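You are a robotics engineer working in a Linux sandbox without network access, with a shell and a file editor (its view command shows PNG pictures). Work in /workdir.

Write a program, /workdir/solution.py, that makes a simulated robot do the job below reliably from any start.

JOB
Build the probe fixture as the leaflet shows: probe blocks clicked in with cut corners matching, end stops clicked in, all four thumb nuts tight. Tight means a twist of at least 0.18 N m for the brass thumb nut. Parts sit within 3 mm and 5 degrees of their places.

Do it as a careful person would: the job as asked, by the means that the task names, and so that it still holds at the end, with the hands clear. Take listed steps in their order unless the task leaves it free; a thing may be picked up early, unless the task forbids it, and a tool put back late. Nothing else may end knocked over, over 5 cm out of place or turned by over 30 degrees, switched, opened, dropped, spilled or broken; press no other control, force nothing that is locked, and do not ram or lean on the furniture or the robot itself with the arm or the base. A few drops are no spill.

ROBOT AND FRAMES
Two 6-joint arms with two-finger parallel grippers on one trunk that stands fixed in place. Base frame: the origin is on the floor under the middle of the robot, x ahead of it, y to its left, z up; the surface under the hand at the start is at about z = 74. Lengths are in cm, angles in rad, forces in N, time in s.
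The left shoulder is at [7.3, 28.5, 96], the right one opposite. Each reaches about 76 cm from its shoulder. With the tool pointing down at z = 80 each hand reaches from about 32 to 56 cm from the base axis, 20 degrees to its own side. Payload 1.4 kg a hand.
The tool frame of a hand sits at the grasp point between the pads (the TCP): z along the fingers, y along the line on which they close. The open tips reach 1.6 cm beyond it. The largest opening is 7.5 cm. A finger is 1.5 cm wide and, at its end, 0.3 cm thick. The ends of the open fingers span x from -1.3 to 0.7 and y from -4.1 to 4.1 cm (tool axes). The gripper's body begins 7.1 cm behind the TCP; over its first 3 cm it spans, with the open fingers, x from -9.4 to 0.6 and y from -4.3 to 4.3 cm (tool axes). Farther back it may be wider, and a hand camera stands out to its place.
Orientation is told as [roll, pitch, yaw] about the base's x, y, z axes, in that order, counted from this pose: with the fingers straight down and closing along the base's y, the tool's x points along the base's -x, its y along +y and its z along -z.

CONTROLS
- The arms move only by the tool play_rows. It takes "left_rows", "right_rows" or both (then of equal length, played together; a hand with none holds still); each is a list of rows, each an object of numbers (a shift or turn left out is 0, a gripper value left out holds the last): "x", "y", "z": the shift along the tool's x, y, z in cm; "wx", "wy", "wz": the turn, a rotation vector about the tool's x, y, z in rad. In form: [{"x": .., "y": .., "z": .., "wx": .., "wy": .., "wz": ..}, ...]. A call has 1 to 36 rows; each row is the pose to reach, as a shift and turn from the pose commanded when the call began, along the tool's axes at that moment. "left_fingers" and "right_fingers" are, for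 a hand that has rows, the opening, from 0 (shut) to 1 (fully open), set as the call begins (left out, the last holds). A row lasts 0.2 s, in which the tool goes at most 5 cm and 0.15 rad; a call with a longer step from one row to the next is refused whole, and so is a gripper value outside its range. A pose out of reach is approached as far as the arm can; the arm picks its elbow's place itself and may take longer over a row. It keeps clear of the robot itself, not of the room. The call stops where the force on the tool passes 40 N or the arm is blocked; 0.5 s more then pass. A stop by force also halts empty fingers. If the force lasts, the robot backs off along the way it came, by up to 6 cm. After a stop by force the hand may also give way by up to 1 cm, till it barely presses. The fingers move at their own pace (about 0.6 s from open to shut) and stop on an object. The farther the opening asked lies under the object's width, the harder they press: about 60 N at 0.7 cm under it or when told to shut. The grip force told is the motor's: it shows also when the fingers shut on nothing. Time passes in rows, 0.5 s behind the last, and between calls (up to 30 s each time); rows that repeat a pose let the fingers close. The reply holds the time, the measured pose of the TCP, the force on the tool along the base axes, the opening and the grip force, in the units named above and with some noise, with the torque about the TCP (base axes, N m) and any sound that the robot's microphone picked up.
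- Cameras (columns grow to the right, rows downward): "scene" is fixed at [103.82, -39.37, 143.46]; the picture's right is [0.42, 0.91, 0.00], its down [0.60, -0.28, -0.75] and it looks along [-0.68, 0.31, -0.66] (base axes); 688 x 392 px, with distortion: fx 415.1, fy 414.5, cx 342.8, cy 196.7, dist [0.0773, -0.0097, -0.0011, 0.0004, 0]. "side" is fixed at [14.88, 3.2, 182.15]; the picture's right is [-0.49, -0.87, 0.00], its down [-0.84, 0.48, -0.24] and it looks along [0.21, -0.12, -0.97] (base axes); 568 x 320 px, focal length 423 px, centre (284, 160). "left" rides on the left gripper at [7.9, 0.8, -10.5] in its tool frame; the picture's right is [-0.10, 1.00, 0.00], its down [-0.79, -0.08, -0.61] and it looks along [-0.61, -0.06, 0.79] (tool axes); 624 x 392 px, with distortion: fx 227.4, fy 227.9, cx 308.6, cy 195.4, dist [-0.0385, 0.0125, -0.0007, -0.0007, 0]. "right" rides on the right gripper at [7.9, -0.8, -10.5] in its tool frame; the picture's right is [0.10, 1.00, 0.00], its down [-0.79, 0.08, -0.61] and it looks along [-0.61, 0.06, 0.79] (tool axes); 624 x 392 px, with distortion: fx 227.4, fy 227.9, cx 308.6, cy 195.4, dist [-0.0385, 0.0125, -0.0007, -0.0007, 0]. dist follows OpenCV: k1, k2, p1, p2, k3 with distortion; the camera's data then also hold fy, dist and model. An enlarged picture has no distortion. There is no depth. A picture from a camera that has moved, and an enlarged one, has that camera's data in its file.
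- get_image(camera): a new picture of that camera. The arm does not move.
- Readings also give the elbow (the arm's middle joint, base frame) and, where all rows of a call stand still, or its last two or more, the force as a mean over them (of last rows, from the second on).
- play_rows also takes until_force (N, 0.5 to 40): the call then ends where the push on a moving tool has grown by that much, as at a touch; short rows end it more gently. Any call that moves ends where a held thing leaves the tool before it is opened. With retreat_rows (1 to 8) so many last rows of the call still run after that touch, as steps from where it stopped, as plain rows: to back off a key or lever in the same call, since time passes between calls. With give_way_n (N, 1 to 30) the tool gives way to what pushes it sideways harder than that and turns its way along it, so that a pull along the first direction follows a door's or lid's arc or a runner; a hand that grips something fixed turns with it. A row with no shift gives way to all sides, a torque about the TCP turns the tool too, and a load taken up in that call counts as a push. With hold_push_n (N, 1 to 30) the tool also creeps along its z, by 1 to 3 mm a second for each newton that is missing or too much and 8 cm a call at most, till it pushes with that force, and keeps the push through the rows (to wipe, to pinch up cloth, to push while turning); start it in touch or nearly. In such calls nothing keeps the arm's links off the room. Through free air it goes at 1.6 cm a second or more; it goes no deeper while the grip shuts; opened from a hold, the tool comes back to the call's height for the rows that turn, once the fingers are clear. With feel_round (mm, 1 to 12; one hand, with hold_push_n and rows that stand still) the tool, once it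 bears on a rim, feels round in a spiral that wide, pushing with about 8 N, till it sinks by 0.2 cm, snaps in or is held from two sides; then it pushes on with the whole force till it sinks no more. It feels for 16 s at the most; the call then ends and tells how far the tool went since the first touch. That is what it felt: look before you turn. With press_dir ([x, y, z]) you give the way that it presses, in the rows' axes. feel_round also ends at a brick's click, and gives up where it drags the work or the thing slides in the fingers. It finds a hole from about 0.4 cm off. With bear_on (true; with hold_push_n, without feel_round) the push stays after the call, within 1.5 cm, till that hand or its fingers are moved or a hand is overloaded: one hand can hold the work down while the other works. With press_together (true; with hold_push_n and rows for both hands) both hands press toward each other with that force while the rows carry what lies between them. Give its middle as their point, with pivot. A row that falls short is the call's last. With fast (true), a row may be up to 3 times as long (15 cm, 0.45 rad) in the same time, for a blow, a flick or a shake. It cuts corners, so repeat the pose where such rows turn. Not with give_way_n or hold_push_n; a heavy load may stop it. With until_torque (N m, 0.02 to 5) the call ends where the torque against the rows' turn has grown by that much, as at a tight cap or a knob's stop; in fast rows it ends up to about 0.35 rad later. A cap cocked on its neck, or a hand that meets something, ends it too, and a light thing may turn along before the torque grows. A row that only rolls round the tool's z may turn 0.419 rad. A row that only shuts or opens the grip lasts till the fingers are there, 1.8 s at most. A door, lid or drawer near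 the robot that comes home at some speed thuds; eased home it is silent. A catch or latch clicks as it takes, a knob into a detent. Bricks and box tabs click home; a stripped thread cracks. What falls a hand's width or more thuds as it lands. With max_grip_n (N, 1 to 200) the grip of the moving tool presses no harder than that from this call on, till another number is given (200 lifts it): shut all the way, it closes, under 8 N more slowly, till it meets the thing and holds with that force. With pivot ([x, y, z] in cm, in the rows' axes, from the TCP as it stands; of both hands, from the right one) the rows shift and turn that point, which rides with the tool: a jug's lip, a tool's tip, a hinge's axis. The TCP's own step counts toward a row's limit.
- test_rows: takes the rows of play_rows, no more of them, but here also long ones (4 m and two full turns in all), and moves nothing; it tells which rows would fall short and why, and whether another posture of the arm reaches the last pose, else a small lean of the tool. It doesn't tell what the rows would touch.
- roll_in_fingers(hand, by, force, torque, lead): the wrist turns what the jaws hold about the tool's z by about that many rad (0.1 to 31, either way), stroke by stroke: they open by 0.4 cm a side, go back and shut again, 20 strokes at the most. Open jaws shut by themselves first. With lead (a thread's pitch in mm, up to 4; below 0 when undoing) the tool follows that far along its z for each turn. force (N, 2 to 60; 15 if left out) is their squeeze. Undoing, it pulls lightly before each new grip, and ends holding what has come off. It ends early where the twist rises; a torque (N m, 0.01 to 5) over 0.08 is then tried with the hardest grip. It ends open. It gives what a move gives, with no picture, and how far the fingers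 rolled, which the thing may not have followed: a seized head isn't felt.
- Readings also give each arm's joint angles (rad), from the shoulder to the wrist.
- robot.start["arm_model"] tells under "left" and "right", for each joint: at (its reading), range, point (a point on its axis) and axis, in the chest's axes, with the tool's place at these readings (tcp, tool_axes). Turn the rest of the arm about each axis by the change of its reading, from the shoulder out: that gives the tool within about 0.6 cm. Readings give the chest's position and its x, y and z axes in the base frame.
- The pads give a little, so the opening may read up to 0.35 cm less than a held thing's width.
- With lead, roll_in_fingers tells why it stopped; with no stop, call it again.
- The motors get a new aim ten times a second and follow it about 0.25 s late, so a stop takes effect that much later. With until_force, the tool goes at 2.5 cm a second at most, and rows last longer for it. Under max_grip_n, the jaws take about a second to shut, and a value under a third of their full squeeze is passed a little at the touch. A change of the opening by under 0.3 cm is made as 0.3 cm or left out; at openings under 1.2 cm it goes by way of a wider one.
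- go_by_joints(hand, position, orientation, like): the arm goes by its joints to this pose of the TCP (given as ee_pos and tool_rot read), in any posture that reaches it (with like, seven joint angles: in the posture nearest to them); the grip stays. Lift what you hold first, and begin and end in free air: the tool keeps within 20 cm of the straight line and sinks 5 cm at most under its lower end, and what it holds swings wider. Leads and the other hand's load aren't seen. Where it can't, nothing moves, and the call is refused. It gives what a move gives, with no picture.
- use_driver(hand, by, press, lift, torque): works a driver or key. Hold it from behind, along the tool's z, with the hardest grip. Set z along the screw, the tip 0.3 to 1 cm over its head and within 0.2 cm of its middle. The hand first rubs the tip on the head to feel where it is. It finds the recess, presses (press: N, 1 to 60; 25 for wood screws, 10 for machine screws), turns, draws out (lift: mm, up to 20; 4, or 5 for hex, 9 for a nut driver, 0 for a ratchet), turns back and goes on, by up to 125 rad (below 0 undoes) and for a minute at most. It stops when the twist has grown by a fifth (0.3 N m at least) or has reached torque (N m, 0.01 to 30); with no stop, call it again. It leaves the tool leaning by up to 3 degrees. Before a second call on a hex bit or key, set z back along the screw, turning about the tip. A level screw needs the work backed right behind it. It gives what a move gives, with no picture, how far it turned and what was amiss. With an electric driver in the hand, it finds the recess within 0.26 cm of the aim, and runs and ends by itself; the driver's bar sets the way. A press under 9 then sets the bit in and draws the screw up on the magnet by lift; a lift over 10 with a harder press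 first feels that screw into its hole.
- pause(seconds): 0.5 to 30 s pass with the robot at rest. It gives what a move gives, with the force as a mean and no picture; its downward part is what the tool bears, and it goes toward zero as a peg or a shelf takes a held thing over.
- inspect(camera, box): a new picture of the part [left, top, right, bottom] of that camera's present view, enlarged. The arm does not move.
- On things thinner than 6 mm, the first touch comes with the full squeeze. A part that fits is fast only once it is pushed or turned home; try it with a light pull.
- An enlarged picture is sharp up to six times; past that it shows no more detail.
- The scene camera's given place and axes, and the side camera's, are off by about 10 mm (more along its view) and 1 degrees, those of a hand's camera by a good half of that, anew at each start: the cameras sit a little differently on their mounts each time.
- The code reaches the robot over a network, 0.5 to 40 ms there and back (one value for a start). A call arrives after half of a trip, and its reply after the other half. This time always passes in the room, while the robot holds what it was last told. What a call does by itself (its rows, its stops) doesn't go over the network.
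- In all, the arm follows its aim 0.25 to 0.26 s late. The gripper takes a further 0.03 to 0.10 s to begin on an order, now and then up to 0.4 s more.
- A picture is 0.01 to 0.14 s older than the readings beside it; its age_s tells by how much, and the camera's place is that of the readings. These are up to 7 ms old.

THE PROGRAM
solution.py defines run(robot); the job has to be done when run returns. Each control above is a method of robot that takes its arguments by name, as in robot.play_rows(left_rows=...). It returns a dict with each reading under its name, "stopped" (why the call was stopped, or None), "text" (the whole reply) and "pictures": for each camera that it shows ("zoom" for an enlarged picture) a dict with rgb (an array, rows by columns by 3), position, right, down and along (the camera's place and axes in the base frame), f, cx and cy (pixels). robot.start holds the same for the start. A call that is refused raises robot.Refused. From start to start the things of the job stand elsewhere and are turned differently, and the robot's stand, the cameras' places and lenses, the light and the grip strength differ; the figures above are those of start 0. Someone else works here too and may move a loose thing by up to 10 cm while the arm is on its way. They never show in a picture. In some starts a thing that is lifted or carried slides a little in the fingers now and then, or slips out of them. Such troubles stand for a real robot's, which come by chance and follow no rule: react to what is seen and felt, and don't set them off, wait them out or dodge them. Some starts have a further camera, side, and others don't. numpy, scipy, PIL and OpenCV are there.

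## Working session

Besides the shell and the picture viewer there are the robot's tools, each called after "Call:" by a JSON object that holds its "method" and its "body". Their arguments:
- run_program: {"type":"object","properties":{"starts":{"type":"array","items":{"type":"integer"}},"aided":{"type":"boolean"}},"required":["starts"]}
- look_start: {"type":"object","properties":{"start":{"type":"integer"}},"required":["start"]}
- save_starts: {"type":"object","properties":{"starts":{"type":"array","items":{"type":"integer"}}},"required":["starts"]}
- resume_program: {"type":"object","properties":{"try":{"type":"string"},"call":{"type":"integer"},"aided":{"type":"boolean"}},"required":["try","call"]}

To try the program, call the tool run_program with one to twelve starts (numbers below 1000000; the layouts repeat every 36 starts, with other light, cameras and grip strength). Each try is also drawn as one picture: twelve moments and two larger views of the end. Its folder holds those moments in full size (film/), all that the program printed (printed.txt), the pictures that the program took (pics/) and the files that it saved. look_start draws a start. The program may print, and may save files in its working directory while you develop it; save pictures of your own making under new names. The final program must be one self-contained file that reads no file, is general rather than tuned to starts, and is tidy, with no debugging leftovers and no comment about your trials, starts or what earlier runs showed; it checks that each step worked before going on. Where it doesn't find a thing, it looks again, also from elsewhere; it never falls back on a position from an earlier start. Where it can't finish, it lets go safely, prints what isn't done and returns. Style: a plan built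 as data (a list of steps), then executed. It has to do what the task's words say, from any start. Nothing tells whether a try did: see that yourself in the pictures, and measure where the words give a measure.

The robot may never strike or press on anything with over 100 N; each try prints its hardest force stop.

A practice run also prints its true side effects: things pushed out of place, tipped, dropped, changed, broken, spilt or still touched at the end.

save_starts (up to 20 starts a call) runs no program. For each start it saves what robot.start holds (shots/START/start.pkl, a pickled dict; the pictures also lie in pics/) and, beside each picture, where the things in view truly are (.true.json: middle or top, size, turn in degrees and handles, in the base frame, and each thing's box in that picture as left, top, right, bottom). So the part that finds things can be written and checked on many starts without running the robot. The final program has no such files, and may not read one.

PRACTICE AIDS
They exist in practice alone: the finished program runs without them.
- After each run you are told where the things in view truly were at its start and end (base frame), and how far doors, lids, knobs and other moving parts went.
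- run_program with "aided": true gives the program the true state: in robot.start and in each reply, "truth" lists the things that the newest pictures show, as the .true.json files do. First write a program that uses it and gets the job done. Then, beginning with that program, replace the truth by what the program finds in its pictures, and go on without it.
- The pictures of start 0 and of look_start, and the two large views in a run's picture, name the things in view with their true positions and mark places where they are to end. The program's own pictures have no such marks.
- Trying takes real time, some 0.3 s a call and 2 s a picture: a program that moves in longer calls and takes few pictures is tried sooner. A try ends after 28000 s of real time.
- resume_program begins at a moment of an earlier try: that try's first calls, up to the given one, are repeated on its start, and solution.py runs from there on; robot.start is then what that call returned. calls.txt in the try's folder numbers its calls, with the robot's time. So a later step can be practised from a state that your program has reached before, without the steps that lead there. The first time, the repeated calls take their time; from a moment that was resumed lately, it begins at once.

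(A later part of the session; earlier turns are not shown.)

```bash
cd /workdir && cat src/c_vision.py src/d_arm.py
```

```text
# ---------------------------------------------------------------- pictures and shape fitting

def sample(image, uv):
    uv = np.asarray(uv, np.float32)
    grid = uv[None] if uv.ndim == 2 else uv
    out = cv2.remap(image, grid[..., 0], grid[..., 1], cv2.INTER_LINEAR, borderMode=cv2.BORDER_REPLICATE)
    return out[0] if uv.ndim == 2 else out


def camera_pose(data):
    u, _, v = np.linalg.svd(np.array([data["right"], data["down"], data["along"]], float).T)
    return pose(u @ v, data["position"])


def straightened(data):
    """A camera's picture without the distortion of its lens."""
    K = np.array([[data["f"], 0, data["cx"] - 0.5], [0, data["f"], data["cy"] - 0.5], [0, 0, 1]])
    return {**data, "rgb": cv2.undistort(data["rgb"], K, np.array(data.get("dist", np.zeros(5)), float))}


def disc(radius):
    size = 2 * max(int(round(radius)), 0) + 1
    return cv2.getStructuringElement(cv2.MORPH_ELLIPSE, (size, size))


class Picture:
    """An undistorted picture, its camera's pose T, and the pixels that the gripper hides."""

    def __init__(self, data, T):
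        self.rgb, self.T = data["rgb"], T
        self.f, self.centre = data["f"], np.array([data["cx"], data["cy"]]) - 0.5
        self.size = np.array(self.rgb.shape[1::-1])
        self.hidden = np.zeros(self.rgb.shape[:2], np.uint8)
        self.channels = {}

    def project(self, points):
        c = apply(inv(self.T), points)
        return c[..., :2] / np.maximum(c[..., 2:], 0.5) * self.f + self.centre

    def depth(self, points):
        return apply(inv(self.T), points)[..., 2]

    def rays(self, uv):
        xy = (np.asarray(uv, float) - self.centre) / self.f
        return np.concatenate([xy, np.ones_like(xy[..., :1])], -1) @ self.T[:3, :3].T

    def on_plane(self, uv, z):
        d = self.rays(uv)
        return self.T[:3, 3] + d * ((z - self.T[2, 3]) / np.minimum(d[..., 2:], -1e-3))

    def inside(self, uv, border=2):
        return ((uv > border) & (uv < self.size - 1 - border)).all(-1)

    def paint(self, solids, grow=0.0, mask=None):
        """Mask of the outlines of convex solids, grown by so many pixels."""
        mask = np.zeros_like(self.hidden) if mask is None else mask
        for solid in solids:
            solid = solid[self.depth(solid) > 1.0]
            if len(solid) > 2:
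                hull = cv2.convexHull((np.clip(self.project(solid), -6000, 6000) * 8).astype(np.int32))
                cv2.fillConvexPoly(mask, hull, 1, cv2.LINE_8, 3)
                if grow >= 0.5:
                    cv2.polylines(mask, [hull], True, 1, int(2 * grow), cv2.LINE_8, 3)
        return mask

    def closeup(self, point, span):
        """The square of this width around a point, seen head-on at a fixed number of pixels to the cm."""
        way = point - self.T[:3, 3]
        T = pose(turn_between(self.T[:3, 2], way) @ self.T[:3, :3], self.T[:3, 3])
        n, f = int(span * CLOSEUP_SCALE), CLOSEUP_SCALE * max(norm(way), 5.0)
        crop = Picture({"rgb": np.zeros((n, n, 3), np.uint8), "f": f, "cx": n / 2, "cy": n / 2}, T)
        uv = self.project(T[:3, 3] + 20 * crop.rays(np.stack(np.meshgrid(np.arange(n), np.arange(n)), -1)))
        crop.rgb = sample(cv2.GaussianBlur(self.rgb, (0, 0), max(0.35 * self.f / f, 0.1)), uv)
        crop.hidden = sample(self.hidden, uv) | ~self.inside(uv, 0)
        return crop

    def moved(self, pixels):
        """The same picture with its optical centre shifted."""
        twin = copy.copy(self)
        twin.centre = self.centre + pixels
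        return twin

    def channel(self, name):
        """A picture that is about 1 on things of the named colour and 0 elsewhere."""
        if name not in self.channels:
            if name == "rgb":
                self.channels[name] = cv2.GaussianBlur(self.rgb.astype(np.float32), (0, 0), 0.7)
            else:
                r, g, b = cv2.split(self.channel("rgb"))
                self.channels[name] = CHANNELS[name](r, g, b, np.maximum(np.maximum(r, g), b)).astype(np.float32)
        return self.channels[name]


CLOSEUP_SCALE = 30


def ramp(x, low, high):
    return np.clip((x - low) / (high - low), 0, 1)


def wiry(r, g, b, v, scale=CLOSEUP_SCALE):
    """High where a picture with so many pixels to the cm is dense with thin grey lines."""
    grey = (r + g + b) / 3
    high, low = (cv2.morphologyEx(grey, op, disc(0.14 * scale)) for op in (cv2.MORPH_CLOSE, cv2.MORPH_OPEN))
    lines = ramp((high - low) / (high + 40), 0.10, 0.26)
    lines = cv2.morphologyEx(cv2.morphologyEx(lines, cv2.MORPH_CLOSE, disc(0.2 * scale)), cv2.MORPH_OPEN, disc(0.1 * scale))
    return cv2.GaussianBlur(lines, (0, 0), 0.04 * scale)


def blackish(r, g, b, v):
    """High where the picture is grey and much darker than the things around."""
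    return ramp(v / (cv2.blur(cv2.dilate(v, np.ones((15, 15))), (61, 61)) + 10), 0.5, 0.22) \
        * ramp((v - np.minimum(np.minimum(r, g), b)) / (v + 20), 0.4, 0.25)


CHANNELS = {
    "board": lambda r, g, b, v: ramp((r - b) / (v + 20), 0.03, 0.33) * ramp((r - g) / (v + 20), 0.03, 0.14),
    "orange": lambda r, g, b, v: ramp((r - b) / (v + 20), 0.10, 0.45) * ramp((r - g) / (v + 20), 0.08, 0.22)
    * ramp((g - b) / (v + 20), 0.04, 0.11),
    "red": lambda r, g, b, v: ramp((r - g) / (v + 20), 0.10, 0.40) * ramp((g - b) / (v + 20), 0.14, 0.07),
    "green": lambda r, g, b, v: ramp((g - np.maximum(r, b * 0.9)) / (v + 20), 0.07, 0.24),
    "blue": lambda r, g, b, v: ramp((b - (r + g) / 2) / (v + 20), 0.14, 0.34),
    "yellow": lambda r, g, b, v: ramp((g - b) / (v + 20), 0.07, 0.32) * ramp((g - r) / (v + 20), 0.14, 0.04)
    * ramp((g - b + 3) / (np.abs(r - b) + 6), 0.42, 0.55),
    "light": lambda r, g, b, v: np.minimum(np.minimum(r, g), b) / 120,
    "dark": lambda r, g, b, v: -np.log(v + 15) * 1.5,
    "brass": lambda r, g, b, v: np.maximum(
        ramp((r - b) / (v + 20), 0.12, 0.40) * ramp((g - b) / (np.abs(r - b) + 6), 0.25, 0.45),
        ramp(g, 225, 248) * (0.5 + ramp(r - b, 5, 40) / 2)),
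    "wire": wiry,
    "black": blackish,
}


@dataclass
class Contour:
    """Points on a model edge with their directions; the named channel is high on their inner side."""
    points: np.ndarray
    directions: np.ndarray
    channel: str = None
    rounding: float = 0.0
    max_reach: float = 1e3
    least: float = 0.2
    glossy: bool = False    # whether glare may turn the inner side white

    def only(self, keep, **changes):
        return replace(self, points=self.points[keep], directions=self.directions[keep], **changes)


def outline(pic, T, solid, channel, step=5.0, **options):
    """The contour of a convex solid (given in the frame T) as the picture's camera sees it."""
    c = apply(inv(pic.T) @ T, solid)
    xy = c[:, :2] / np.maximum(c[:, 2:], 0.5) * pic.f
    i = cv2.convexHull(xy.astype(np.float32), returnPoints=False, clockwise=False)[:, 0]
    return chain(pic, T, solid[i], solid[np.roll(i, -1)], channel, step, **options)


def chain(pic, T, starts, ends, channel, step=5.0, **options):
    """The contour along straight pieces."""
    depth = np.maximum(pic.depth(apply(T, (starts + ends) / 2)), 8.0)
    length = norm(ends - starts) * pic.f / depth + 1e-9
    total = np.r_[0, np.cumsum(length)]
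    n = int(np.clip(total[-1] / step, 14, 300))
    t = (np.arange(n) + 0.5) * total[-1] / n
    k = np.searchsorted(total, t) - 1
    along = ends[k] - starts[k]
    return Contour(starts[k] + along * ((t - total[k]) / length[k])[:, None], unit(along), channel, **options)


def peak(profile, weight):
    """Index (with fraction) and height of each row's weighted maximum."""
    k = np.argmax((profile * weight)[:, 1:-1], 1) + 1
    rows = np.arange(len(k))
    a, b, c = profile[rows, k - 1], profile[rows, k], profile[rows, k + 1]
    return k + np.clip(0.5 * (a - c) / np.minimum(a - 2 * b + c, -1e-6), -1, 1), b


def find_edges(pic, T, contour, reach, hidden):
    """Seeks the picture's edges across a contour: points, normals, places found, seen, found."""
    world = apply(T, contour.points)
    uv, depth = pic.project(world), pic.depth(world)
    tangent = unit(pic.project(world + 0.01 * contour.directions @ T[:3, :3].T) - uv)
    normal = np.c_[tangent[:, 1], -tangent[:, 0]]
    bulge = normal * (contour.rounding * pic.f / np.maximum(depth, 1))[:, None]
    uv = uv + bulge
    pace = max(0.5, reach / 12)

    def profile(image, at, offsets):
        grid = at[:, None] + normal[:, None] * offsets[None, :, None]
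        return sum(sample(image, grid + tangent[:, None] * k) for k in (-1.5, 0, 1.5)) / 3

    def colour_edge(at, offsets, weight):
        p = profile(pic.channel("rgb"), at, np.r_[offsets[0] - 0.5, offsets, offsets[-1] + 0.5])
        k, height = peak(norm(p[:, 2:] - p[:, :-2]), weight)
        return at + normal * (offsets[0] + 0.5 * k)[:, None], height

    if contour.channel:
        offsets = np.arange(-reach - 4 * pace, reach + 4.01 * pace, pace)
        p = profile(pic.channel(contour.channel), uv, offsets)
        fall = (p[:, :-6] + p[:, 1:-5] - p[:, 5:-1] - p[:, 6:]) / 2
        if contour.glossy:
            p = profile(pic.channel("rgb"), uv, offsets)
            glare = ramp(p[:, :-6].min(-1), 150, 220) * ramp((p[:, 1:-5] - p[:, 5:-1]).max(-1), 5, 40)
            fall = np.maximum(fall, 0.7 * glare)
        offsets = offsets[3:-3]
        k, height = peak(fall, 1 - 0.35 * (offsets / reach) ** 2)
        edge, found = uv + normal * (offsets[0] + pace * k)[:, None], height > contour.least
        if reach < 6 and contour.channel != "wire":
            offsets = np.arange(-2, 2.01, 0.5)
            edge = colour_edge(edge, offsets, 1 - 0.12 * offsets ** 2)[0]
    else:
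        offsets = np.arange(-reach - 0.5, reach + 0.51, 0.5)
        edge, height = colour_edge(uv, offsets, 1 - 0.3 * (offsets / reach) ** 2)
        found = height > 5
    seen = pic.inside(uv) & (depth > 4) & (sample(hidden, uv) == 0)
    return contour.points, normal, edge - bulge, seen, seen & found & pic.inside(edge) & (sample(hidden, edge) == 0)


@dataclass
class Fit:
    T: np.ndarray
    information: np.ndarray
    matched: float
    count: int
    pics: list


def fit_pose(pics, contours, T, spread, reaches, hidden=None, centre=None, play=1e-3):
    """Moves the pose T till the model's contours lie on the pictures' edges.

    spread holds the prior's deviations about `centre` (T if left out) in the model's axes, or its
    information matrix; reaches the search distances in pixels, one a round.  Each picture may
    shift by about `play` pixels.
    """
    centre = T if centre is None else centre
    prior = np.eye(6 + 2 * len(pics)) / play ** 2
    prior[:6, :6] = np.diag(1 / np.square(spread)) if np.ndim(spread) == 1 else spread
    hidden = hidden or [pic.hidden for pic in pics]
    shifts = np.zeros((len(pics), 2))
    for reach in reaches:
        edges, seen = [], 0
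        for k, (pic, mask) in enumerate(zip(pics, hidden)):
            found_here = [(np.zeros((0, 3)), np.zeros((0, 2)), np.zeros((0, 2)))]
            for contour in contours(pic, T):
                if reach <= contour.max_reach and len(contour.points):
                    points, normal, edge, visible, found = find_edges(pic.moved(shifts[k]), T, contour, reach, mask)
                    found_here.append((points[found], normal[found], edge[found]))
                    seen += visible.sum() if contour.channel else found.sum()
            edges.append([np.concatenate(column) for column in zip(*found_here)])
        if sum(len(e[0]) for e in edges) < 8:
            return Fit(T, np.zeros((6, 6)), 0.0, 0, pics)
        for scale in (reach / 2, reach / 4, reach / 5):
            rows, errors = [], []
            for k, (pic, (points, normal, edge)) in enumerate(zip(pics, edges)):
                M = inv(pic.T) @ T
                c = apply(M, points)
                xy = c[:, :2] / c[:, 2:]
                errors.append(((xy * pic.f + pic.centre + shifts[k] - edge) * normal).sum(1))
                slope = (np.c_[normal, -(normal * xy).sum(1)] * pic.f / c[:, 2:]) @ M[:3, :3]
                rows.append(np.c_[slope, np.cross(points, slope), np.kron(np.eye(len(pics))[k], normal)])
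            J, error, scale = np.concatenate(rows), np.concatenate(errors), max(scale, 0.6)
            weight = 1 / (1 + (error / scale) ** 2) ** 2 / (1.5 * scale) ** 2
            information = (J.T * weight) @ J
            state = np.r_[six(inv(centre) @ T), shifts.ravel()]
            step = np.linalg.solve(information + prior, -J.T @ (weight * error) - prior @ state)
            T, shifts = T @ motion(step[:6]), shifts + step[6:].reshape(-1, 2)
    count = int((np.abs(error + J @ step) < 1.3).sum())
    return Fit(T, information[:6, :6], count / max(seen, 1), count, [pic.moved(s) for pic, s in zip(pics, shifts)])

# ---------------------------------------------------------------- the arms

SHOULDER, UPPER_ARM, FOREARM, FOREARM_BEND, WRIST_LINK = 2.0, 26.4, 25.224, 0.24017, 7.39
WRIST_TO_TCP = np.array([4.40, 0.0, 16.64])
REAL_JOINTS = [0, 1, 3, 4, 5, 6]
FRICTION = np.array([0.15, 0.33, 0.2, 0.2, 0.27, 0.27]) * DEG
MAX_OPENING = 7.5
ROW_KEYS = ("x", "y", "z", "wx", "wy", "wz")


def forward(q, side):
    """Tool pose, joint places and joint axes in the arm's own frame; q may hold many postures."""
    q = np.asarray(q, float)
    plane = rot_z(side * q[..., 0])
    pitch = np.cumsum(q[..., 1:4], -1)
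    shoulder = SHOULDER * plane[..., 0]
    elbow = shoulder + UPPER_ARM * (plane @ rot_y(pitch[..., 0]))[..., 2]
    wrist = elbow + FOREARM * (plane @ rot_y(pitch[..., 1] - FOREARM_BEND))[..., 2]
    link = plane @ rot_y(pitch[..., 2])
    centre = wrist + WRIST_LINK * link[..., 2]
    hand = link @ rot_x(side * (q[..., 4] - math.pi / 2))
    R = hand @ rot_z(side * q[..., 5])
    places = np.stack([0 * shoulder, shoulder, elbow, wrist, centre, centre], -2)
    axes = np.stack([side * plane[..., 2]] + [plane[..., 1]] * 3 + [side * hand[..., 0], side * hand[..., 2]], -2)
    return pose(R, centre + R @ WRIST_TO_TCP), places, axes


def inverse(T, side):
    """Joint angles for tool poses in the arm's own frame; NaN where out of reach."""
    R = T[..., :3, :3]
    centre = T[..., :3, 3] - R @ WRIST_TO_TCP
    heading = np.arctan2(centre[..., 1], centre[..., 0])
    local = rot_z(-heading) @ R
    swing = -np.arcsin(np.clip(local[..., 1, 2], -1, 1))
    pitch = np.arctan2(local[..., 0, 2], local[..., 2, 2]) % (2 * math.pi)
    rest = rot_x(-swing) @ rot_y(-pitch) @ local
    out = norm(centre[..., :2]) - SHOULDER - WRIST_LINK * np.sin(pitch)
    up = centre[..., 2] - WRIST_LINK * np.cos(pitch)
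    cosine = (out ** 2 + up ** 2 - UPPER_ARM ** 2 - FOREARM ** 2) / (2 * UPPER_ARM * FOREARM)
    bend = np.arccos(np.where(np.abs(cosine) < 1, cosine, np.nan))
    lean = np.arctan2(out, up) - np.arctan2(FOREARM * np.sin(bend), UPPER_ARM + FOREARM * np.cos(bend))
    elbow = bend + FOREARM_BEND
    return np.stack([side * heading, lean, elbow, pitch - lean - elbow, side * swing + math.pi / 2,
                     side * np.arctan2(rest[..., 1, 0], rest[..., 0, 0])], -1)


def gravity_torques(T, places, axes):
    """Rough joint torques (N m) of the links' weight."""
    hand = T[..., :3, 3] + T[..., :3, :3] @ np.array([-3.8, 0.0, -11.7])
    middles = (places[..., 1:4, :] + places[..., 2:5, :]) / 2
    links = [(1.2, middles[..., 0, :], 2), (1.0, middles[..., 1, :], 3), (0.45, middles[..., 2, :], 4), (1.2, hand, 6)]
    torque = np.zeros(axes.shape[:-1])
    for mass, middle, borne_by in links:
        lever = middle[..., None, :] - places[..., :borne_by, :]
        torque[..., :borne_by] += 0.098 * mass * np.cross(axes[..., :borne_by, :], -lever)[..., 2]
    return torque


def twists(frame):
    """Matrix that turns a small motion in a frame's own axes into the same motion in the outer ones."""
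    R, p = frame[..., :3, :3], frame[..., :3, 3]
    turn = np.concatenate([np.cross(p[..., None], R, axis=-2), R], -2)
    return np.concatenate([np.concatenate([R, 0 * R], -2), turn], -1)


def softened(information, scatter):
    """The information that is left of a measurement with this much scatter on top."""
    return np.linalg.solve(np.eye(6) + information @ scatter, information)


class ArmModel:
    """Turns joint readings into true poses, and learns how from sights of the board and the fingertips."""

    MOUNT, EYE, OFFSET, SAG, PLAY = (slice(6 * i, 6 * i + 6) for i in range(5))
    SPREAD = np.r_[3.0, 3.0, 1.5, 0.6 * DEG, 1.0 * DEG, 6 * DEG,
                   0.5, 0.5, 0.9, 0.6 * DEG, 0.6 * DEG, 0.6 * DEG,
                   np.array([1e-3, 0.7, 0.7, 2.5, 2.5, 2.5]) * DEG,
                   np.array([1e-3, 0.05, 0.1, 0.25, 0.4, 0.2]) * DEG,
                   np.array([1e-3, 1e-3, 1e-3, 0.2, 0.15, 0.15]) * DEG]
    SCATTER = np.diag(np.square([0.04, 0.04, 0.04, 0.1 * DEG, 0.1 * DEG, 0.1 * DEG]))
    FINGER_SCATTER = np.diag(np.square([0.02, 0.02, 0.03, 0.2 * DEG, 0.5 * DEG, 0.2 * DEG]))

    def __init__(self, side, mount, eye):
        self.side, self.told_mount, self.told_eye = side, mount, eye
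        self.sights, self.fingers = [], []
        self.covariance = np.diag(self.SPREAD ** 2)
        self.set(np.zeros(30))

    def set(self, x):
        self.x = x
        self.mount, self.eye = self.told_mount @ motion(x[self.MOUNT]), self.told_eye @ motion(x[self.EYE])

    def bend(self, q):
        torque = gravity_torques(*forward(q, self.side))
        return self.x[self.OFFSET] + self.x[self.SAG] * torque + self.x[self.PLAY] * np.tanh(torque / 0.08)

    def tool(self, q):
        return self.mount @ forward(q + self.bend(q), self.side)[0]

    def joints(self, T):
        """The readings at which the tool truly is at T."""
        q = inverse(inv(self.mount) @ T, self.side)
        return q - self.bend(q - self.x[self.OFFSET])

    def camera_slopes(self, q):
        """Camera poses, and how each parameter moves them (about the board's origin, in its axes)."""
        torque = gravity_torques(*forward(q, self.side))
        T, places, axes = forward(q + self.bend(q), self.side)
        camera = self.mount @ T @ self.eye
        axes = axes @ self.mount[:3, :3].T
        joint = np.swapaxes(np.concatenate([np.cross(apply(self.mount, places), axes), axes], -1), -1, -2)
        blocks = [np.broadcast_to(twists(self.mount), joint.shape), twists(camera), joint,
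                  joint * torque[..., None, :], joint * np.tanh(torque / 0.08)[..., None, :]]
        return camera, np.concatenate(blocks, -1)

    def doubt(self, q):
        """Covariance of the board's pose as it will appear to the camera at q."""
        J = self.camera_slopes(q)[1]
        return J @ self.covariance @ J.T + self.SCATTER

    def add_sight(self, q, camera, information):
        self.sights.append((q, camera, softened(information, self.SCATTER)))
        self.learn()

    def add_fingers(self, fit):
        """Takes in the tool's pose as fitted in the camera's frame."""
        self.fingers.append(fit)
        self.learn()

    def learn(self):
        for _ in range(3):
            A, b = np.diag(self.SPREAD ** -2), -self.x / self.SPREAD ** 2
            if self.sights:
                q, seen, weight = (np.array(column) for column in zip(*self.sights))
                camera, J = self.camera_slopes(q)
                E = camera @ inv(seen)
                error = np.c_[E[:, :3, 3], rotvec(E[:, :3, :3])]
                misfit = np.einsum("ni,nij,nj->n", error, weight, error)
                JW = np.swapaxes(J, 1, 2) @ weight / (1 + misfit / (12 + 2 * np.median(misfit)))[:, None, None]
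                A, b = A + (JW @ J).sum(0), b - (JW @ error[..., None]).sum(0)[:, 0]
            for fit in self.fingers:
                J, weight = twists(self.eye), softened(fit.information, self.FINGER_SCATTER)
                A[self.EYE, self.EYE] += J.T @ weight @ J
                b[self.EYE] -= J.T @ weight @ six(self.eye @ fit.T)
            self.covariance = np.linalg.inv(A)
            self.set(self.x + self.covariance @ b)


def eased(steps):
    """Fractions of a way, one a row, that start and end gently; no step exceeds 1 / steps."""
    if steps <= 0.3:
        return np.ones(1)
    n = int(math.ceil(1.25 * steps + 1.5))
    while True:
        t = (np.arange(n) + 0.5) / n
        speed = np.minimum(1, np.minimum(t * n / 1.6, (1 - t) * n / 2.6))
        if speed.max() / speed.sum() * steps <= 1:
            return np.cumsum(speed) / speed.sum()
        n += 1


class Arm:
    """One arm with its gripper and camera.  Poses are true ones, in the board's frame."""

    def __init__(self, robot, name, world_from_base):
        self.robot, self.name, self.side = robot, name, 1 if name == "right" else -1
        start = robot.start
        layout = start["arm_model"][name]
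        self.root = shift(*(np.array(start["chest position"]) + [*layout["point"][0][:2], layout["point"][1][2]]))
        self.limits = np.array(layout["range"])[REAL_JOINTS]
        self.take(start)
        self.lens = {k: v for k, v in start["pictures"][name].items() if k != "rgb"}
        self.frame = np.array(start["pictures"][name]["rgb"].shape[1::-1])
        eye = inv(self.root @ self.read) @ camera_pose(self.lens)
        self.model = ArmModel(self.side, world_from_base @ self.root, eye)
        self.aim = self.read
        self.correction = np.eye(4)

    def take(self, reply):
        """Stores a reply's readings."""
        self.reply = reply
        roll, pitch, yaw = reply[self.name + "_tool_rot"]
        R = rot_z(yaw) @ rot_y(pitch) @ rot_x(roll) @ TOOL_DOWN
        self.read = inv(self.root) @ pose(R, reply[self.name + "_ee_pos"])
        q, coarse = inverse(self.read, self.side), np.array(reply[self.name + "_joint angles"])[REAL_JOINTS]
        self.q = q if np.abs(q - coarse).max() < 0.02 else coarse
        self.width = reply[self.name + "_gripper_width"]
        self.force = np.array(reply.get(self.name + "_mean force", reply[self.name + "_force"]))

    @property
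    def tool(self):
        return self.correction @ self.model.tool(self.q)

    @property
    def camera(self):
        return self.tool @ self.model.eye

    def joints(self, T):
        return self.model.joints(inv(self.correction) @ T)

    def slack(self, q):
        """How far postures stay from the joints' ends and from the stretched elbow; below 0 if unusable."""
        slack = np.minimum((q - self.limits[:, 0]).min(-1), (self.limits[:, 1] - q).min(-1))
        return np.nan_to_num(np.minimum(slack, (q[..., 2] - FOREARM_BEND - 0.1) / 2), nan=-1.0)

    def play(self, aims, opening=None, **options):
        """Sends the motors through these aims, one a row.  Returns why it stopped, if it did."""
        for first in range(0, len(aims), 36):
            part = aims[first:first + 36]
            rows = [dict(zip(ROW_KEYS, six(inv(self.aim) @ T).round(5).tolist())) for T in part]
            if opening is not None:
                options[self.name + "_fingers"] = float(np.clip(opening / MAX_OPENING, 0, 1))
            self.take(self.robot.play_rows(**{self.name + "_rows": rows}, **options))
            self.aim = part[-1]
            if self.reply["stopped"] or "hold_push_n" in options:
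                self.aim = self.read
                return self.reply["stopped"]
        return None

    def aims_through(self, postures, speed=1.0):
        """Timed aims that take the joints through the postures; they lead each joint by its friction."""
        way = np.array([self.q, *postures])
        fine = np.concatenate([np.linspace(a, b, 8, endpoint=False) for a, b in zip(way, way[1:])] + [way[-1:]])
        T = forward(fine, self.side)[0]
        steps = inv(T[:-1]) @ T[1:]
        cost = np.maximum(norm(steps[:, :3, 3]) / 3.9, norm(rotvec(steps[:, :3, :3])) / 0.12) / speed
        total = np.r_[0, np.cumsum(cost + 1e-9)]
        marks = eased(total[-1]) * total[-1]
        rows = np.stack([np.interp(marks, total, column) for column in fine.T], -1)
        lead = np.clip(np.nan_to_num(inverse(self.aim, self.side) - self.q), -4 * FRICTION, 4 * FRICTION)
        bound, aims = np.maximum(FRICTION, np.abs(lead)), []
        low, high = np.where(lead < 0, -bound, -FRICTION), np.where(lead > 0, bound, FRICTION)
        for row, step in zip(rows, np.diff(rows, axis=0, prepend=self.q[None])):
            fade = np.exp(-np.abs(step).max() / 0.15)
            low, high = -FRICTION + (low + FRICTION) * fade, FRICTION + (high - FRICTION) * fade
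            lead = np.clip(lead + 5 * step, low, high)
            aims.append(row + lead)
        return forward(np.array(aims), self.side)[0]

    def line(self, T, start=None):
        """Postures along the straight way of the tool to T."""
        start = self.tool if start is None else start
        way = six(inv(start) @ T)
        n = int(max(norm(way[:3]) / 1.5, norm(way[3:]) / 0.1)) + 1
        return self.joints(np.array([start @ motion(way * (k + 1) / n) for k in range(n)]))

    def follow(self, postures, speed=1.0, **options):
        if (self.slack(np.array(postures)) < 0).any():
            raise Trouble("the way is out of reach")
        return self.play(self.aims_through(postures, speed), **options)

    def miss(self, T, point=(0.0, 0.0, 0.0)):
        """How far a point of the tool is from where the pose T has it, and the angle between the poses."""
        return apply(self.tool, point) - apply(T, point), norm(six(inv(T) @ self.tool)[3:])

    def settle(self, T, within=0.1, point=(0.0, 0.0, 0.0), tries=5):
        """Corrects the tool's pose in free air till it is near enough to T."""
        for _ in range(tries):
            away, angle = self.miss(T, point)
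            if norm(away * [1, 1, 0.5]) < within and angle < 12 * DEG * within:
                return
            self.follow([self.joints(T)])

    def look(self, points=None, border=6.0, max_zoom=6.0):
        """A picture from the hand camera, enlarged to the points (the whole view if left out)."""
        low, high = np.zeros(2), self.frame.astype(float)
        if points is not None:
            c = apply(inv(self.camera), points)
            xy = np.clip(c[:, :2] / np.maximum(c[:, 2:], 1.0), -1.6, 1.6)
            r2 = (xy ** 2).sum(1, keepdims=True)
            xy = xy * (1 + self.lens["dist"][0] * r2 + self.lens["dist"][1] * r2 ** 2)
            uv = xy * self.lens["f"] + [self.lens["cx"], self.lens["cy"]]
            a, b = np.clip(uv.min(0) - border, low, high), np.clip(uv.max(0) + border, low, high)
            half = np.maximum((b - a) / 2, self.frame / max_zoom / 2.4)
            middle = np.clip((a + b) / 2, half, high - half)
            low, high = middle - half, middle + half
        data = self.robot.inspect(camera=self.name, box=[round(float(v), 1) for v in (*low, *high)])["pictures"]["zoom"]
        pic = Picture(data, self.camera)
        pic.paint([apply(self.tool, solid) for solid in gripper_solids(self.width)],
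                  pic.f * (0.008 if self.model.fingers else 0.09), pic.hidden)
        return pic
```

```bash
cd /workdir && cat src/e_room.py src/f_board.py src/g_parts.py
```

```text
# ---------------------------------------------------------------- the workplace and free moves

@dataclass(eq=False)
class Thing:
    """Something in the workplace: convex solids in its own frame, and that frame's pose."""
    name: str
    solids: list
    T: np.ndarray = None
    solid: bool = True  # False for a zone that is merely kept clear of

    def placed(self):
        return [apply(self.T, solid) for solid in self.solids]

    def distance(self, points):
        """From points to the boxes (or, for round solids, cylinders) around the solids."""
        local, least = apply(inv(self.T), points), np.inf
        for solid in self.solids:
            low, high = solid.min(0), solid.max(0)
            half, p = (high - low) / 2, np.abs(local - (low + high) / 2)
            if len(solid) > 24:
                p = np.stack([norm(p[..., :2]) - half[0], p[..., 2] - half[2]], -1)
            else:
                p = p - half
            least = np.minimum(least, norm(np.maximum(p, 0)) + np.minimum(p.max(-1), 0))
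        return least


def clearance(things, tools, width, load=None, cap=2.5, table=True):
    """Least gap between the things and the gripper (with a load's points) at each of the tool poses."""
    points, radii = gripper_points(width)
    if load is not None:
        points, radii = np.r_[points, load], np.r_[radii, np.zeros(len(load))]
    world = apply(tools.reshape(-1, 4, 4), points)
    bottoms = world[..., 2] - radii
    gaps = np.minimum(bottoms, cap) if table else np.full(bottoms.shape, cap)
    low, high = (world - radii[:, None]).min(1) - cap, (world + radii[:, None]).max(1) + cap
    for thing in things:
        corners = np.concatenate(thing.placed())
        a, b = corners.min(0), corners.max(0)
        rows, columns = np.nonzero(((low < b) & (high > a)).all(1)[:, None] & (bottoms < b[2] + cap))
        near = ((np.abs(world[rows, columns, :2] - (a + b)[:2] / 2) - (b - a)[:2] / 2).max(-1) < cap + radii[columns])
        rows, columns = rows[near], columns[near]
        gaps[rows, columns] = np.minimum(gaps[rows, columns], thing.distance(world[rows, columns]) - radii[columns])
    return gaps.min(1).reshape(tools.shape[:-2])


def raised(arm, T, rise):
    """A posture above the pose T, drawn toward the shoulder as far as the reach asks for."""
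    inward = unit((arm.model.mount[:3, 3] - T[:3, 3]) * [1, 1, 0])
    q = arm.joints(np.array([shift(*(UP * rise + inward * rise * k)) @ T for k in (0, 0.3, 0.6, 1, 1.5, -0.4)]))
    return q[np.argmax(arm.slack(q) > 0.02)]


def route(arm, things, T, width, load=None, start=None):
    """Postures of a free way to the pose T, from where the arm is or from the pose `start`."""
    start = arm.tool if start is None else start
    first, last = arm.joints(start), arm.joints(T)
    ends = np.maximum(clearance(things, np.array([start, T]), width, load), 0)
    best = (-0.25, None)
    for up, down in ((0, 0), (3, 0), (0, 3), (3, 3), (7, 2), (2, 7), (7, 7), (12, 4), (4, 12), (12, 12), (18, 18)):
        way = [first] + [raised(arm, P, rise) for P, rise in ((start, up), (T, down)) if rise] + [last]
        if (arm.slack(np.array(way[1:])) < 0).any():
            continue
        counts = [int(np.abs(b - a).max() / 0.035) + 3 for a, b in zip(way, way[1:])]
        tools = arm.model.tool(np.concatenate([np.linspace(a, b, n) for a, b, n in zip(way, way[1:], counts)]))
        tools = arm.correction @ tools
        steps = inv(tools[:-1]) @ tools[1:]
        gone = np.r_[0, np.cumsum(norm(steps[:, :3, 3]) + 5 * norm(rotvec(steps[:, :3, :3])))]
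        need = np.minimum(np.minimum(ends[0] + 0.12 * gone, ends[1] + 0.12 * (gone[-1] - gone)), 2.0)
        spare = (clearance(things, tools, width, load) - need).min()
        if spare > -0.05:
            return way[1:]
        best = max(best, (spare, way[1:]), key=lambda option: option[0])
    if best[1] is None:
        raise Trouble("no free way found")
    return best[1]


def tool_turn(yaw, pitch=0.0, roll=0.0):
    """The tool's axes; with a pitch above 0 the fingers point away from the camera's side."""
    return rot_z(yaw) @ rot_y(-np.asarray(pitch)) @ rot_x(roll) @ TOOL_DOWN


def viewpoints(arm, things, target, near, far, rng, margin=2.5, n=1500, load=None):
    """Free tool poses, and their postures, from which the camera sees the target above the fingers."""
    heading = math.atan2(*(target - arm.model.mount[:3, 3])[1::-1])
    R = tool_turn(heading + rng.uniform(-2, 2, n), rng.normal(0.1, 0.4, n), rng.normal(0, 0.3, n))
    rays = unit(np.c_[rng.uniform(-0.6, 0.6, n), rng.uniform(-0.5, -0.17, n), np.ones(n)])
    seen_at = apply(arm.model.eye, rays * rng.uniform(near, far, (n, 1)))
    T = pose(R, target - (R @ seen_at[..., None])[..., 0])
    q = arm.joints(T)
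    keep = np.flatnonzero((arm.slack(q) > 0.12) & (T[:, 2, 3] > margin + 1))[:300]
    keep = keep[clearance(things, T[keep], max(arm.width, 3.0), load, margin + 0.1) > margin]
    return T[keep], q[keep]


# ---------------------------------------------------------------- finding the board, calibrating the arms

def top_view(pic, channel, z, xs, ys):
    """A picture's channel laid onto a level grid, and where on the grid the picture shows anything."""
    grid = np.stack(np.meshgrid(xs, ys, [z], indexing="ij"), -1)[:, :, 0]
    uv = pic.project(grid)
    seen = pic.inside(uv) & (pic.depth(grid) > 4) & (sample(pic.hidden, uv) == 0)
    return sample(pic.channel(channel), uv), seen


def spot(pics, channel, z, pattern, middle, span, yaws=(0.0,)):
    """The pose near a middle at which a pattern of weighted rectangles best matches the pictures' top views."""
    cell, rim = 0.4, 60
    xs, ys = (m + cell * np.arange(-int(s / cell) - rim, int(s / cell) + rim + 1) for m, s in zip(middle, span))
    total = np.zeros((len(xs), len(ys)), np.float32)
    for pic in pics:
        value, seen = top_view(pic, channel, z, xs, ys)
        if seen.sum() > 200:
            total += np.clip(value - np.median(value[seen]), -0.6, 1.2) * seen
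    grid = np.stack(np.meshgrid(*[cell * np.arange(-rim, rim + 1)] * 2, [0], indexing="ij"), -1)[:, :, 0]
    results = []
    for yaw in yaws:
        local, kernel = grid @ rot_z(yaw), np.zeros(grid.shape[:2], np.float32)
        for size_x, size_y, x, weight in pattern:
            kernel[(np.abs(local[..., 0] - x) < size_x / 2) & (np.abs(local[..., 1]) < size_y / 2)] = weight
        _, score, _, (j, i) = cv2.minMaxLoc(cv2.matchTemplate(total, kernel, cv2.TM_CCORR))
        results.append((score, pose(rot_z(yaw), (xs[i + rim], ys[j + rim], 0))))
    return max(results, key=lambda result: result[0])[1]


BOARD_PATTERN = [(21, 28, 0, -1), (16, 23, 0, 1)]
TRAY_PATTERN = [(26, 26, 0, -1), (22.6, 22.6, 0, 1), (16, 16, 0, 0.2)]
PLATE_PATTERN = [(18, 25, 0, 0.5), (14.6, 21.4, 0, -0.7), (2.6, 7.8, -3.3, 0), (2.6, 7.8, 3.3, 0), (1.6, 7, 0, 4)]
LEAFLET_PATTERN = [(7, 47, 0.5, 0.4), (3, 42, 2, -1), (0.9, 42, 0, 2)]


def board_contours(pic, T):
    dots = [outline(pic, T, ring(0.66, BOARD_TOP + 0.04, at), "light", 2.5, max_reach=3, least=0.1) for at in DOTS]
    return [outline(pic, T, BOARD, "board")] + dots


def sight_board(arm, things, pic=None):
    """Fits the board in a new picture and lets the arm learn from it.  Returns the picture, or None."""
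    arm.correction = np.eye(4)
    pic = pic or arm.look(BOARD, 10 if len(arm.model.sights) > 3 else 200)
    doubt = arm.model.doubt(arm.q)
    distance = max(pic.depth(np.zeros(3)), 12.0)
    blur = math.sqrt(np.trace(doubt[:3, :3]) + 100 * np.trace(doubt[3:, 3:]))
    start = np.eye(4)
    if blur > 1.5:
        start = spot([pic], "board", BOARD_TOP, BOARD_PATTERN, (0, 0), (8, 8))
    widest = np.clip((3 * min(blur, 0.7) + 0.3) * pic.f / distance, 5, 40)
    covers = [solid for thing in things if thing.solid for solid in thing.placed() if solid[:, 2].max() > BOARD_TOP + 0.1]
    hidden = pic.paint(covers, pic.f / distance * min(blur + 0.1, 0.5), pic.hidden.copy())
    fit = fit_pose([pic], board_contours, start, np.linalg.inv(9 * doubt), [*np.geomspace(widest, 2.5, 5), 2, 2],
                   [hidden], np.eye(4))
    log("board", arm.name, round(blur, 2), round(fit.matched, 2), fit.count, (six(fit.T) * [10, 10, 10, 57, 57, 57]).round(1))
    if fit.matched < 0.6 or fit.count < 50:
        return None
    pic.T = inv(fit.T) @ pic.T
    arm.model.add_sight(arm.q, pic.T, fit.information)
    return pic


def sight_fingers(arm):
    """Fits the fingers' ends in a new picture, which tells the arm how its camera is mounted."""
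    rims = [((FINGER_RIM + [0, arm.width / 2, 0]) * [1, side, 1])[::-side] for side in (-1, 1)]

    def contours(pic, T):
        return [chain(pic, T, rim[:-1], rim[1:], "dark", 3.0, least=0.25) for rim in rims]

    pic = arm.look(apply(arm.tool, np.concatenate(rims)), 12 if arm.model.fingers else 25)
    pic.T, pic.hidden = np.eye(4), 0 * pic.hidden
    spread = [0.6, 0.6, 0.9, DEG, DEG, DEG]
    widest = pic.f * (0.012 if arm.model.fingers else 0.075)
    fit = fit_pose([pic], contours, inv(arm.model.eye), spread, [*np.geomspace(widest, 2.5, 6), 2, 2])
    log("fingers", arm.name, arm.width, round(fit.matched, 2), fit.count, (six(arm.model.eye @ fit.T) * [10, 10, 10, 57, 57, 57]).round(1))
    if fit.matched > 0.5 and fit.count > 30:
        arm.model.add_fingers(fit)
        return True
    return False


def calibrate(arm, things, rng, count):
    """Looks at the board from postures that tell the most about the arm, till it has so many sights."""
    model = arm.model
    typical = np.diag(np.square([0.1, 0.1, 0.1, 0.25 * DEG, 0.25 * DEG, 0.15 * DEG]))
    for _ in range(2 * count):
        if len(model.sights) >= count:
            return
        early = len(model.sights) < 2
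        tools, q = viewpoints(arm, things, BOARD_TOP * UP, 28 if early else 21, 38, rng, 6.0 if early else 3.0)
        cameras = tools @ model.eye
        corners = apply(inv(cameras), BOARD)
        slopes = corners[..., :2] / np.maximum(corners[..., 2:], 1.0)
        shown = ((np.abs(slopes[..., 0]) < 1.3) & (slopes[..., 1] > -0.82) & (slopes[..., 1] < 0.1)).mean(-1)
        steep = unit(cameras[:, :3, 3])[:, 2]
        J = model.camera_slopes(q)[1]
        gain = np.linalg.slogdet(J @ model.covariance @ np.swapaxes(J, 1, 2) + typical)[1] - np.linalg.slogdet(typical)[1]
        worth = (1 if early else gain) / (2 + np.abs(q - arm.q).max(-1)) * shown ** 2 * (steep > (0.8 if early else 0.55))
        arm.follow(route(arm, things, tools[np.argmax(worth)], arm.width))
        sight_board(arm, things)
    raise Trouble("the board could not be seen well enough")


# ---------------------------------------------------------------- the loose parts and how they lie

@dataclass(eq=False)
class Kind:
    """A kind of part.  Its frame has the origin under its middle and z up, as it is to be fitted."""
    name: str
    solids: list
    colours: list           # for each solid: its channel, or None if it doesn't show as a surface
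    rounding: float         # radius of the main solid's edges
    lookalikes: list        # turns about the main solid's middle that leave it looking the same
    alike: int              # how many equal turns about z give the same part; 0 for a round one
    main: int = 1
    bore: float = 0.0       # radius of a hole along z

    @property
    def colour(self):
        return self.colours[self.main]

    @property
    def middle(self):
        return (self.solids[self.main].min(0) + self.solids[self.main].max(0)) / 2

    @property
    def corners(self):
        return np.concatenate(self.solids)

    def attitudes(self):
        """Orientations, spread over all there are, in which the coloured solids look different."""
        shown = np.concatenate([s for s, c in zip(self.solids, self.colours) if c == self.colour]) - self.middle
        ways = sorted((w for w in itertools.product((0, 1, -1), repeat=3) if any(w)), key=lambda w: np.abs(w).sum())
        probes = unit(np.array(ways) + [0.3, 0.1, 0.2])
        turns, shapes = [], np.zeros((1, len(probes)))
        for way, yaw in itertools.product(ways, np.arange(24) * 15 * DEG):
            R = rot_z(yaw) @ turn_between(np.add(way, [1e-6, 0, 0]), UP)
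            shape = (shown @ R.T @ probes.T).max(0)
            if np.abs(shapes - shape).max(1).min() > 0.12:
                turns.append(R)
                shapes = np.r_[shapes, shape[None]]
        return np.array(turns)


HALF_TURNS = [np.eye(3), rot_z(math.pi), rot_x(math.pi), rot_y(math.pi)]
BLOCKS = [Kind(colour + " probe block", BLOCK, ["black", colour, None], 0.08, HALF_TURNS, 1)
          for colour in ("green", "blue", "yellow", "red")]
SPRINGS = Kind("spring", SPRING, ["wire"], 0.0, [np.eye(3)], 0, main=0)
NUTS = Kind("thumb nut", NUT, ["brass", "brass"], 0.12, [np.eye(3), rot_x(math.pi)], 0, bore=0.42)
STOPS = Kind("end stop", STOP, ["orange", "orange"], 0.08, [rot_x(k * math.pi / 2) for k in range(4)], 2)


@dataclass(eq=False)
class Part(Thing):
    kind: Kind = None
    keyed: bool = False     # whether a block's cut corners have been seen
    done: bool = False

    @property
    def middle(self):
        return apply(self.T, self.kind.middle)


def shrunk(solid, by):
    """A box or cylinder with its faces moved inward."""
    middle, half = (solid.min(0) + solid.max(0)) / 2, np.ptp(solid, axis=0) / 2
    return middle + (solid - middle) * (half - by) / half


def covered(pic, T, points, things):
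    """Which of the points (in the frame T) the things hide from the picture's camera."""
    hidden = np.zeros(len(points), bool)
    sight = np.linspace(T[:3, 3], pic.T[:3, 3], 16)
    for thing in things:
        eye, local, line = (apply(inv(thing.T), p) for p in (pic.T[:3, 3], apply(T, points), sight))
        for solid in thing.solids:
            if norm(np.maximum(np.maximum(solid.min(0) - line, line - solid.max(0)), 0)).min() < 3.2:
                hidden |= Hull.of(solid).hides(eye, local)
    return hidden


def part_contours(kind, things=()):
    """A function that gives the visible edges of a part of this kind, in the frame of its middle."""
    solids = [solid - kind.middle for solid in kind.solids]
    shown = [(solid, colour) for solid, colour in zip(solids, kind.colours) if colour]

    def contours(pic, T):
        eye, found = apply(inv(T), pic.T[:3, 3]), []
        for solid, colour in shown:
            rounding = kind.rounding if solid is solids[kind.main] else 0.0
            rim = outline(pic, T, shrunk(solid, rounding), colour.replace("black", "dark"), 4.0, rounding=rounding,
                          glossy=colour != "wire")
            edges = [rim]
            sharp = Hull.of(solid).edges[(Hull.of(solid).sides @ np.r_[eye, 1] > 0.2 * norm(eye)).all(1)]
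            if len(sharp) and colour == kind.colour != "wire":
                edges.append(chain(pic, T, sharp[:, 0], sharp[:, 1], None, 6.0, max_reach=3))
            for edge in edges:
                drop = covered(pic, T, edge.points, things)
                for other, other_colour in shown:
                    if other is not solid:
                        beyond = 6 * unit(edge.points - eye) * (other_colour == colour and edge is rim)
                        drop |= Hull.of(other).hides(eye, edge.points + beyond)
                found.append(edge.only(~drop))
        for z in (-kind.middle[2], kind.corners[:, 2].max() - kind.middle[2]):
            if kind.bore and (eye[2] - z) * np.sign(z) > 0.3 * norm(eye):
                found.append(outline(pic, T, ring(kind.bore, z - 0.05 * np.sign(z)), "dark", 3.0, max_reach=8))
        return found

    return contours


def agreement(kind, pics, T, things=(), colours=None):
    """For each picture: the area (cm^2) that shows the colours that the part at T would, and the area in view."""
    sums = np.zeros((len(pics), 2))
    for k, pic in enumerate(pics):
        eye = apply(inv(T), pic.T[:3, 3])
        for solid, colour in zip(kind.solids, kind.colours):
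            if colour and colour in (colours or [colour]):
                hull = Hull.of(solid)
                area = hull.normals @ unit(eye - kind.middle)
                points, area = hull.points[area > 0], area[area > 0]
                uv = pic.project(apply(T, points))
                seen = pic.inside(uv, 0) & (sample(pic.hidden, uv) == 0) & ~covered(pic, T, points, things)
                for other, other_colour in zip(kind.solids, kind.colours):
                    if other is not solid and other_colour:
                        seen &= ~Hull.of(other).hides(eye, points)
                sums[k] += (area * seen) @ sample(pic.channel(colour), uv), area @ seen
    return sums


def meeting_point(pics, rays, guess):
    """The point nearest to the cameras' rays (with the guess as a weak prior), and how far they miss it."""
    across = [np.eye(3) - np.outer(ray, ray) for ray in unit(rays)]
    A = sum(across) + np.diag([1e-4, 1e-4, 0.02])
    point = guess + np.linalg.solve(A, sum(P @ (pic.T[:3, 3] - guess) for P, pic in zip(across, pics)))
    return point, max(norm(P @ (pic.T[:3, 3] - point)) for P, pic in zip(across, pics))


def rough_poses(kind, pics, guess, things):
    """Poses (of the middle) for a part near the guess, those first whose outlines cover its colour best."""
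    shown = [s - kind.middle for s, c in zip(kind.solids, kind.colours) if c == kind.colour]
    others = [solid for thing in things if getattr(thing, "like", None) in (kind.colour, "any") for solid in thing.placed()]
    results, maps = [], []
    for pic in pics:
        value = (pic.channel(kind.colour) - 0.5) * (pic.hidden == 0)
        value = np.where(pic.paint(others) > 0, np.minimum(value, 0), value).astype(np.float32)
        n = len(value) // 3
        small = Picture({"rgb": np.zeros((44, 44, 3), np.uint8), "f": pic.f / 3, "cx": 22, "cy": 22}, pic.T)
        maps.append((cv2.resize(value[:3 * n, :3 * n], (n, n), interpolation=cv2.INTER_AREA), small))
    for R in kind.attitudes:
        placed, rays, score = [guess + solid @ R.T for solid in shown], [], 0.0
        for pic, (value, small) in zip(pics, maps):
            match = cv2.matchTemplate(value, small.paint(placed).astype(np.float32), cv2.TM_CCORR)
            match = match * (3 / CLOSEUP_SCALE) ** 2
            away = (np.arange(len(match)) - (len(match) - 1) / 2) * 3 / CLOSEUP_SCALE
            _, best, _, (u, v) = cv2.minMaxLoc(match - 0.05 * (away ** 2 + away[:, None] ** 2))
            rays.append(pic.rays(pic.centre + away[[u, v]] * CLOSEUP_SCALE))
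            score += best
        point, miss = meeting_point(pics, np.array(rays), guess)
        results.append((score - 2 * max(miss - 0.2, 0), pose(R, point)))
    return [T for _, T in sorted(results, key=lambda result: -result[0])]


def resting_side(T):
    """The axis of the frame T (with its sign) that points most nearly up, and the angle that it leans by."""
    k = np.argmax(np.abs(T[2, :3]))
    return np.eye(3)[k] * np.sign(T[2, k]), math.acos(min(abs(T[2, k]), 1))


def levelled(T, up):
    """The pose T, tipped about its origin till its direction `up` is upright."""
    return pose(turn_between(T[:3, :3] @ up, UP) @ T[:3, :3], T[:3, 3])


def prior_of(T, across, upward, tilt, yaw):
    """Information, in the axes of T, for these deviations in the room's level and upright directions."""
    R = np.kron(np.eye(2), T[:3, :3])
    return R.T @ np.diag(1 / np.square([across, across, upward, tilt, tilt, yaw])) @ R


def resting_gap(kind, T, things):
    """How far the part at T floats over (above 0) or sinks into (below 0) the table and the things."""
    points = apply(T, np.concatenate([kind.corners] + [Hull.of(solid).points[::12] for solid in kind.solids]))
    return min([points[:, 2].min()] + [Thing("", t.solids[:1], t.T).distance(points).min() for t in things
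                                       if t.name in ("tray", "base", "plate")])


def find_pose(kind, pics, guess, things):
    """The pose of a part near the guess, from close-ups; also how well it matches, and its area score."""
    to_middle, play = shift(*kind.middle), 0.12 * CLOSEUP_SCALE if len(pics) > 1 else 1e-3
    contours = part_contours(kind, [thing for thing in things if thing.name in ("tray", "base")])

    def judged(T, level, reaches):
        prior = prior_of(T, 0.6, 0.6, 0.002 if level else 0.1, 0.1)
        fit = fit_pose(pics, contours, T, prior, reaches, play=play)
        area, seen = agreement(kind, fit.pics, fit.T @ inv(to_middle), things).sum(0)
        misfit = max(abs(resting_gap(kind, fit.T @ inv(to_middle), things)) - 0.3, 0)
        return area - 0.4 * seen + 6 * fit.matched - 3 * misfit + (0.7 if level else 0), level, fit

    starts, sides = [], []
    for T in rough_poses(kind, pics, guess, things):
        side, lean = resting_side(T)
        side = tuple(side) if lean < 0.01 else "leaning"
        if sides.count(side) < (3 if side == "leaning" else 1 + (len(sides) < 4)):
            sides.append(side)
            starts.append((T, side != "leaning"))
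    results = sorted((judged(T, level, (10, 6, 3)) for T, level in starts), key=lambda result: -result[0])
    results += [judged(fit.T, False, (8, 5, 3)) for _, level, fit in results[:2]]
    results.sort(key=lambda result: -result[0])
    finalists = [next(r for r in results if r[1] == level) for level in (True, False)]
    score, level, fit = max((judged(fit.T @ pose(R), level, (4, 2.5)) for _, level, fit in finalists
                             for R in kind.lookalikes), key=lambda result: result[0])
    T = fit.T @ inv(to_middle)
    area, seen = agreement(kind, fit.pics, T, things, [kind.colour]).sum(0)
    return T, fit, score, area / max(seen, 1e-3)
```

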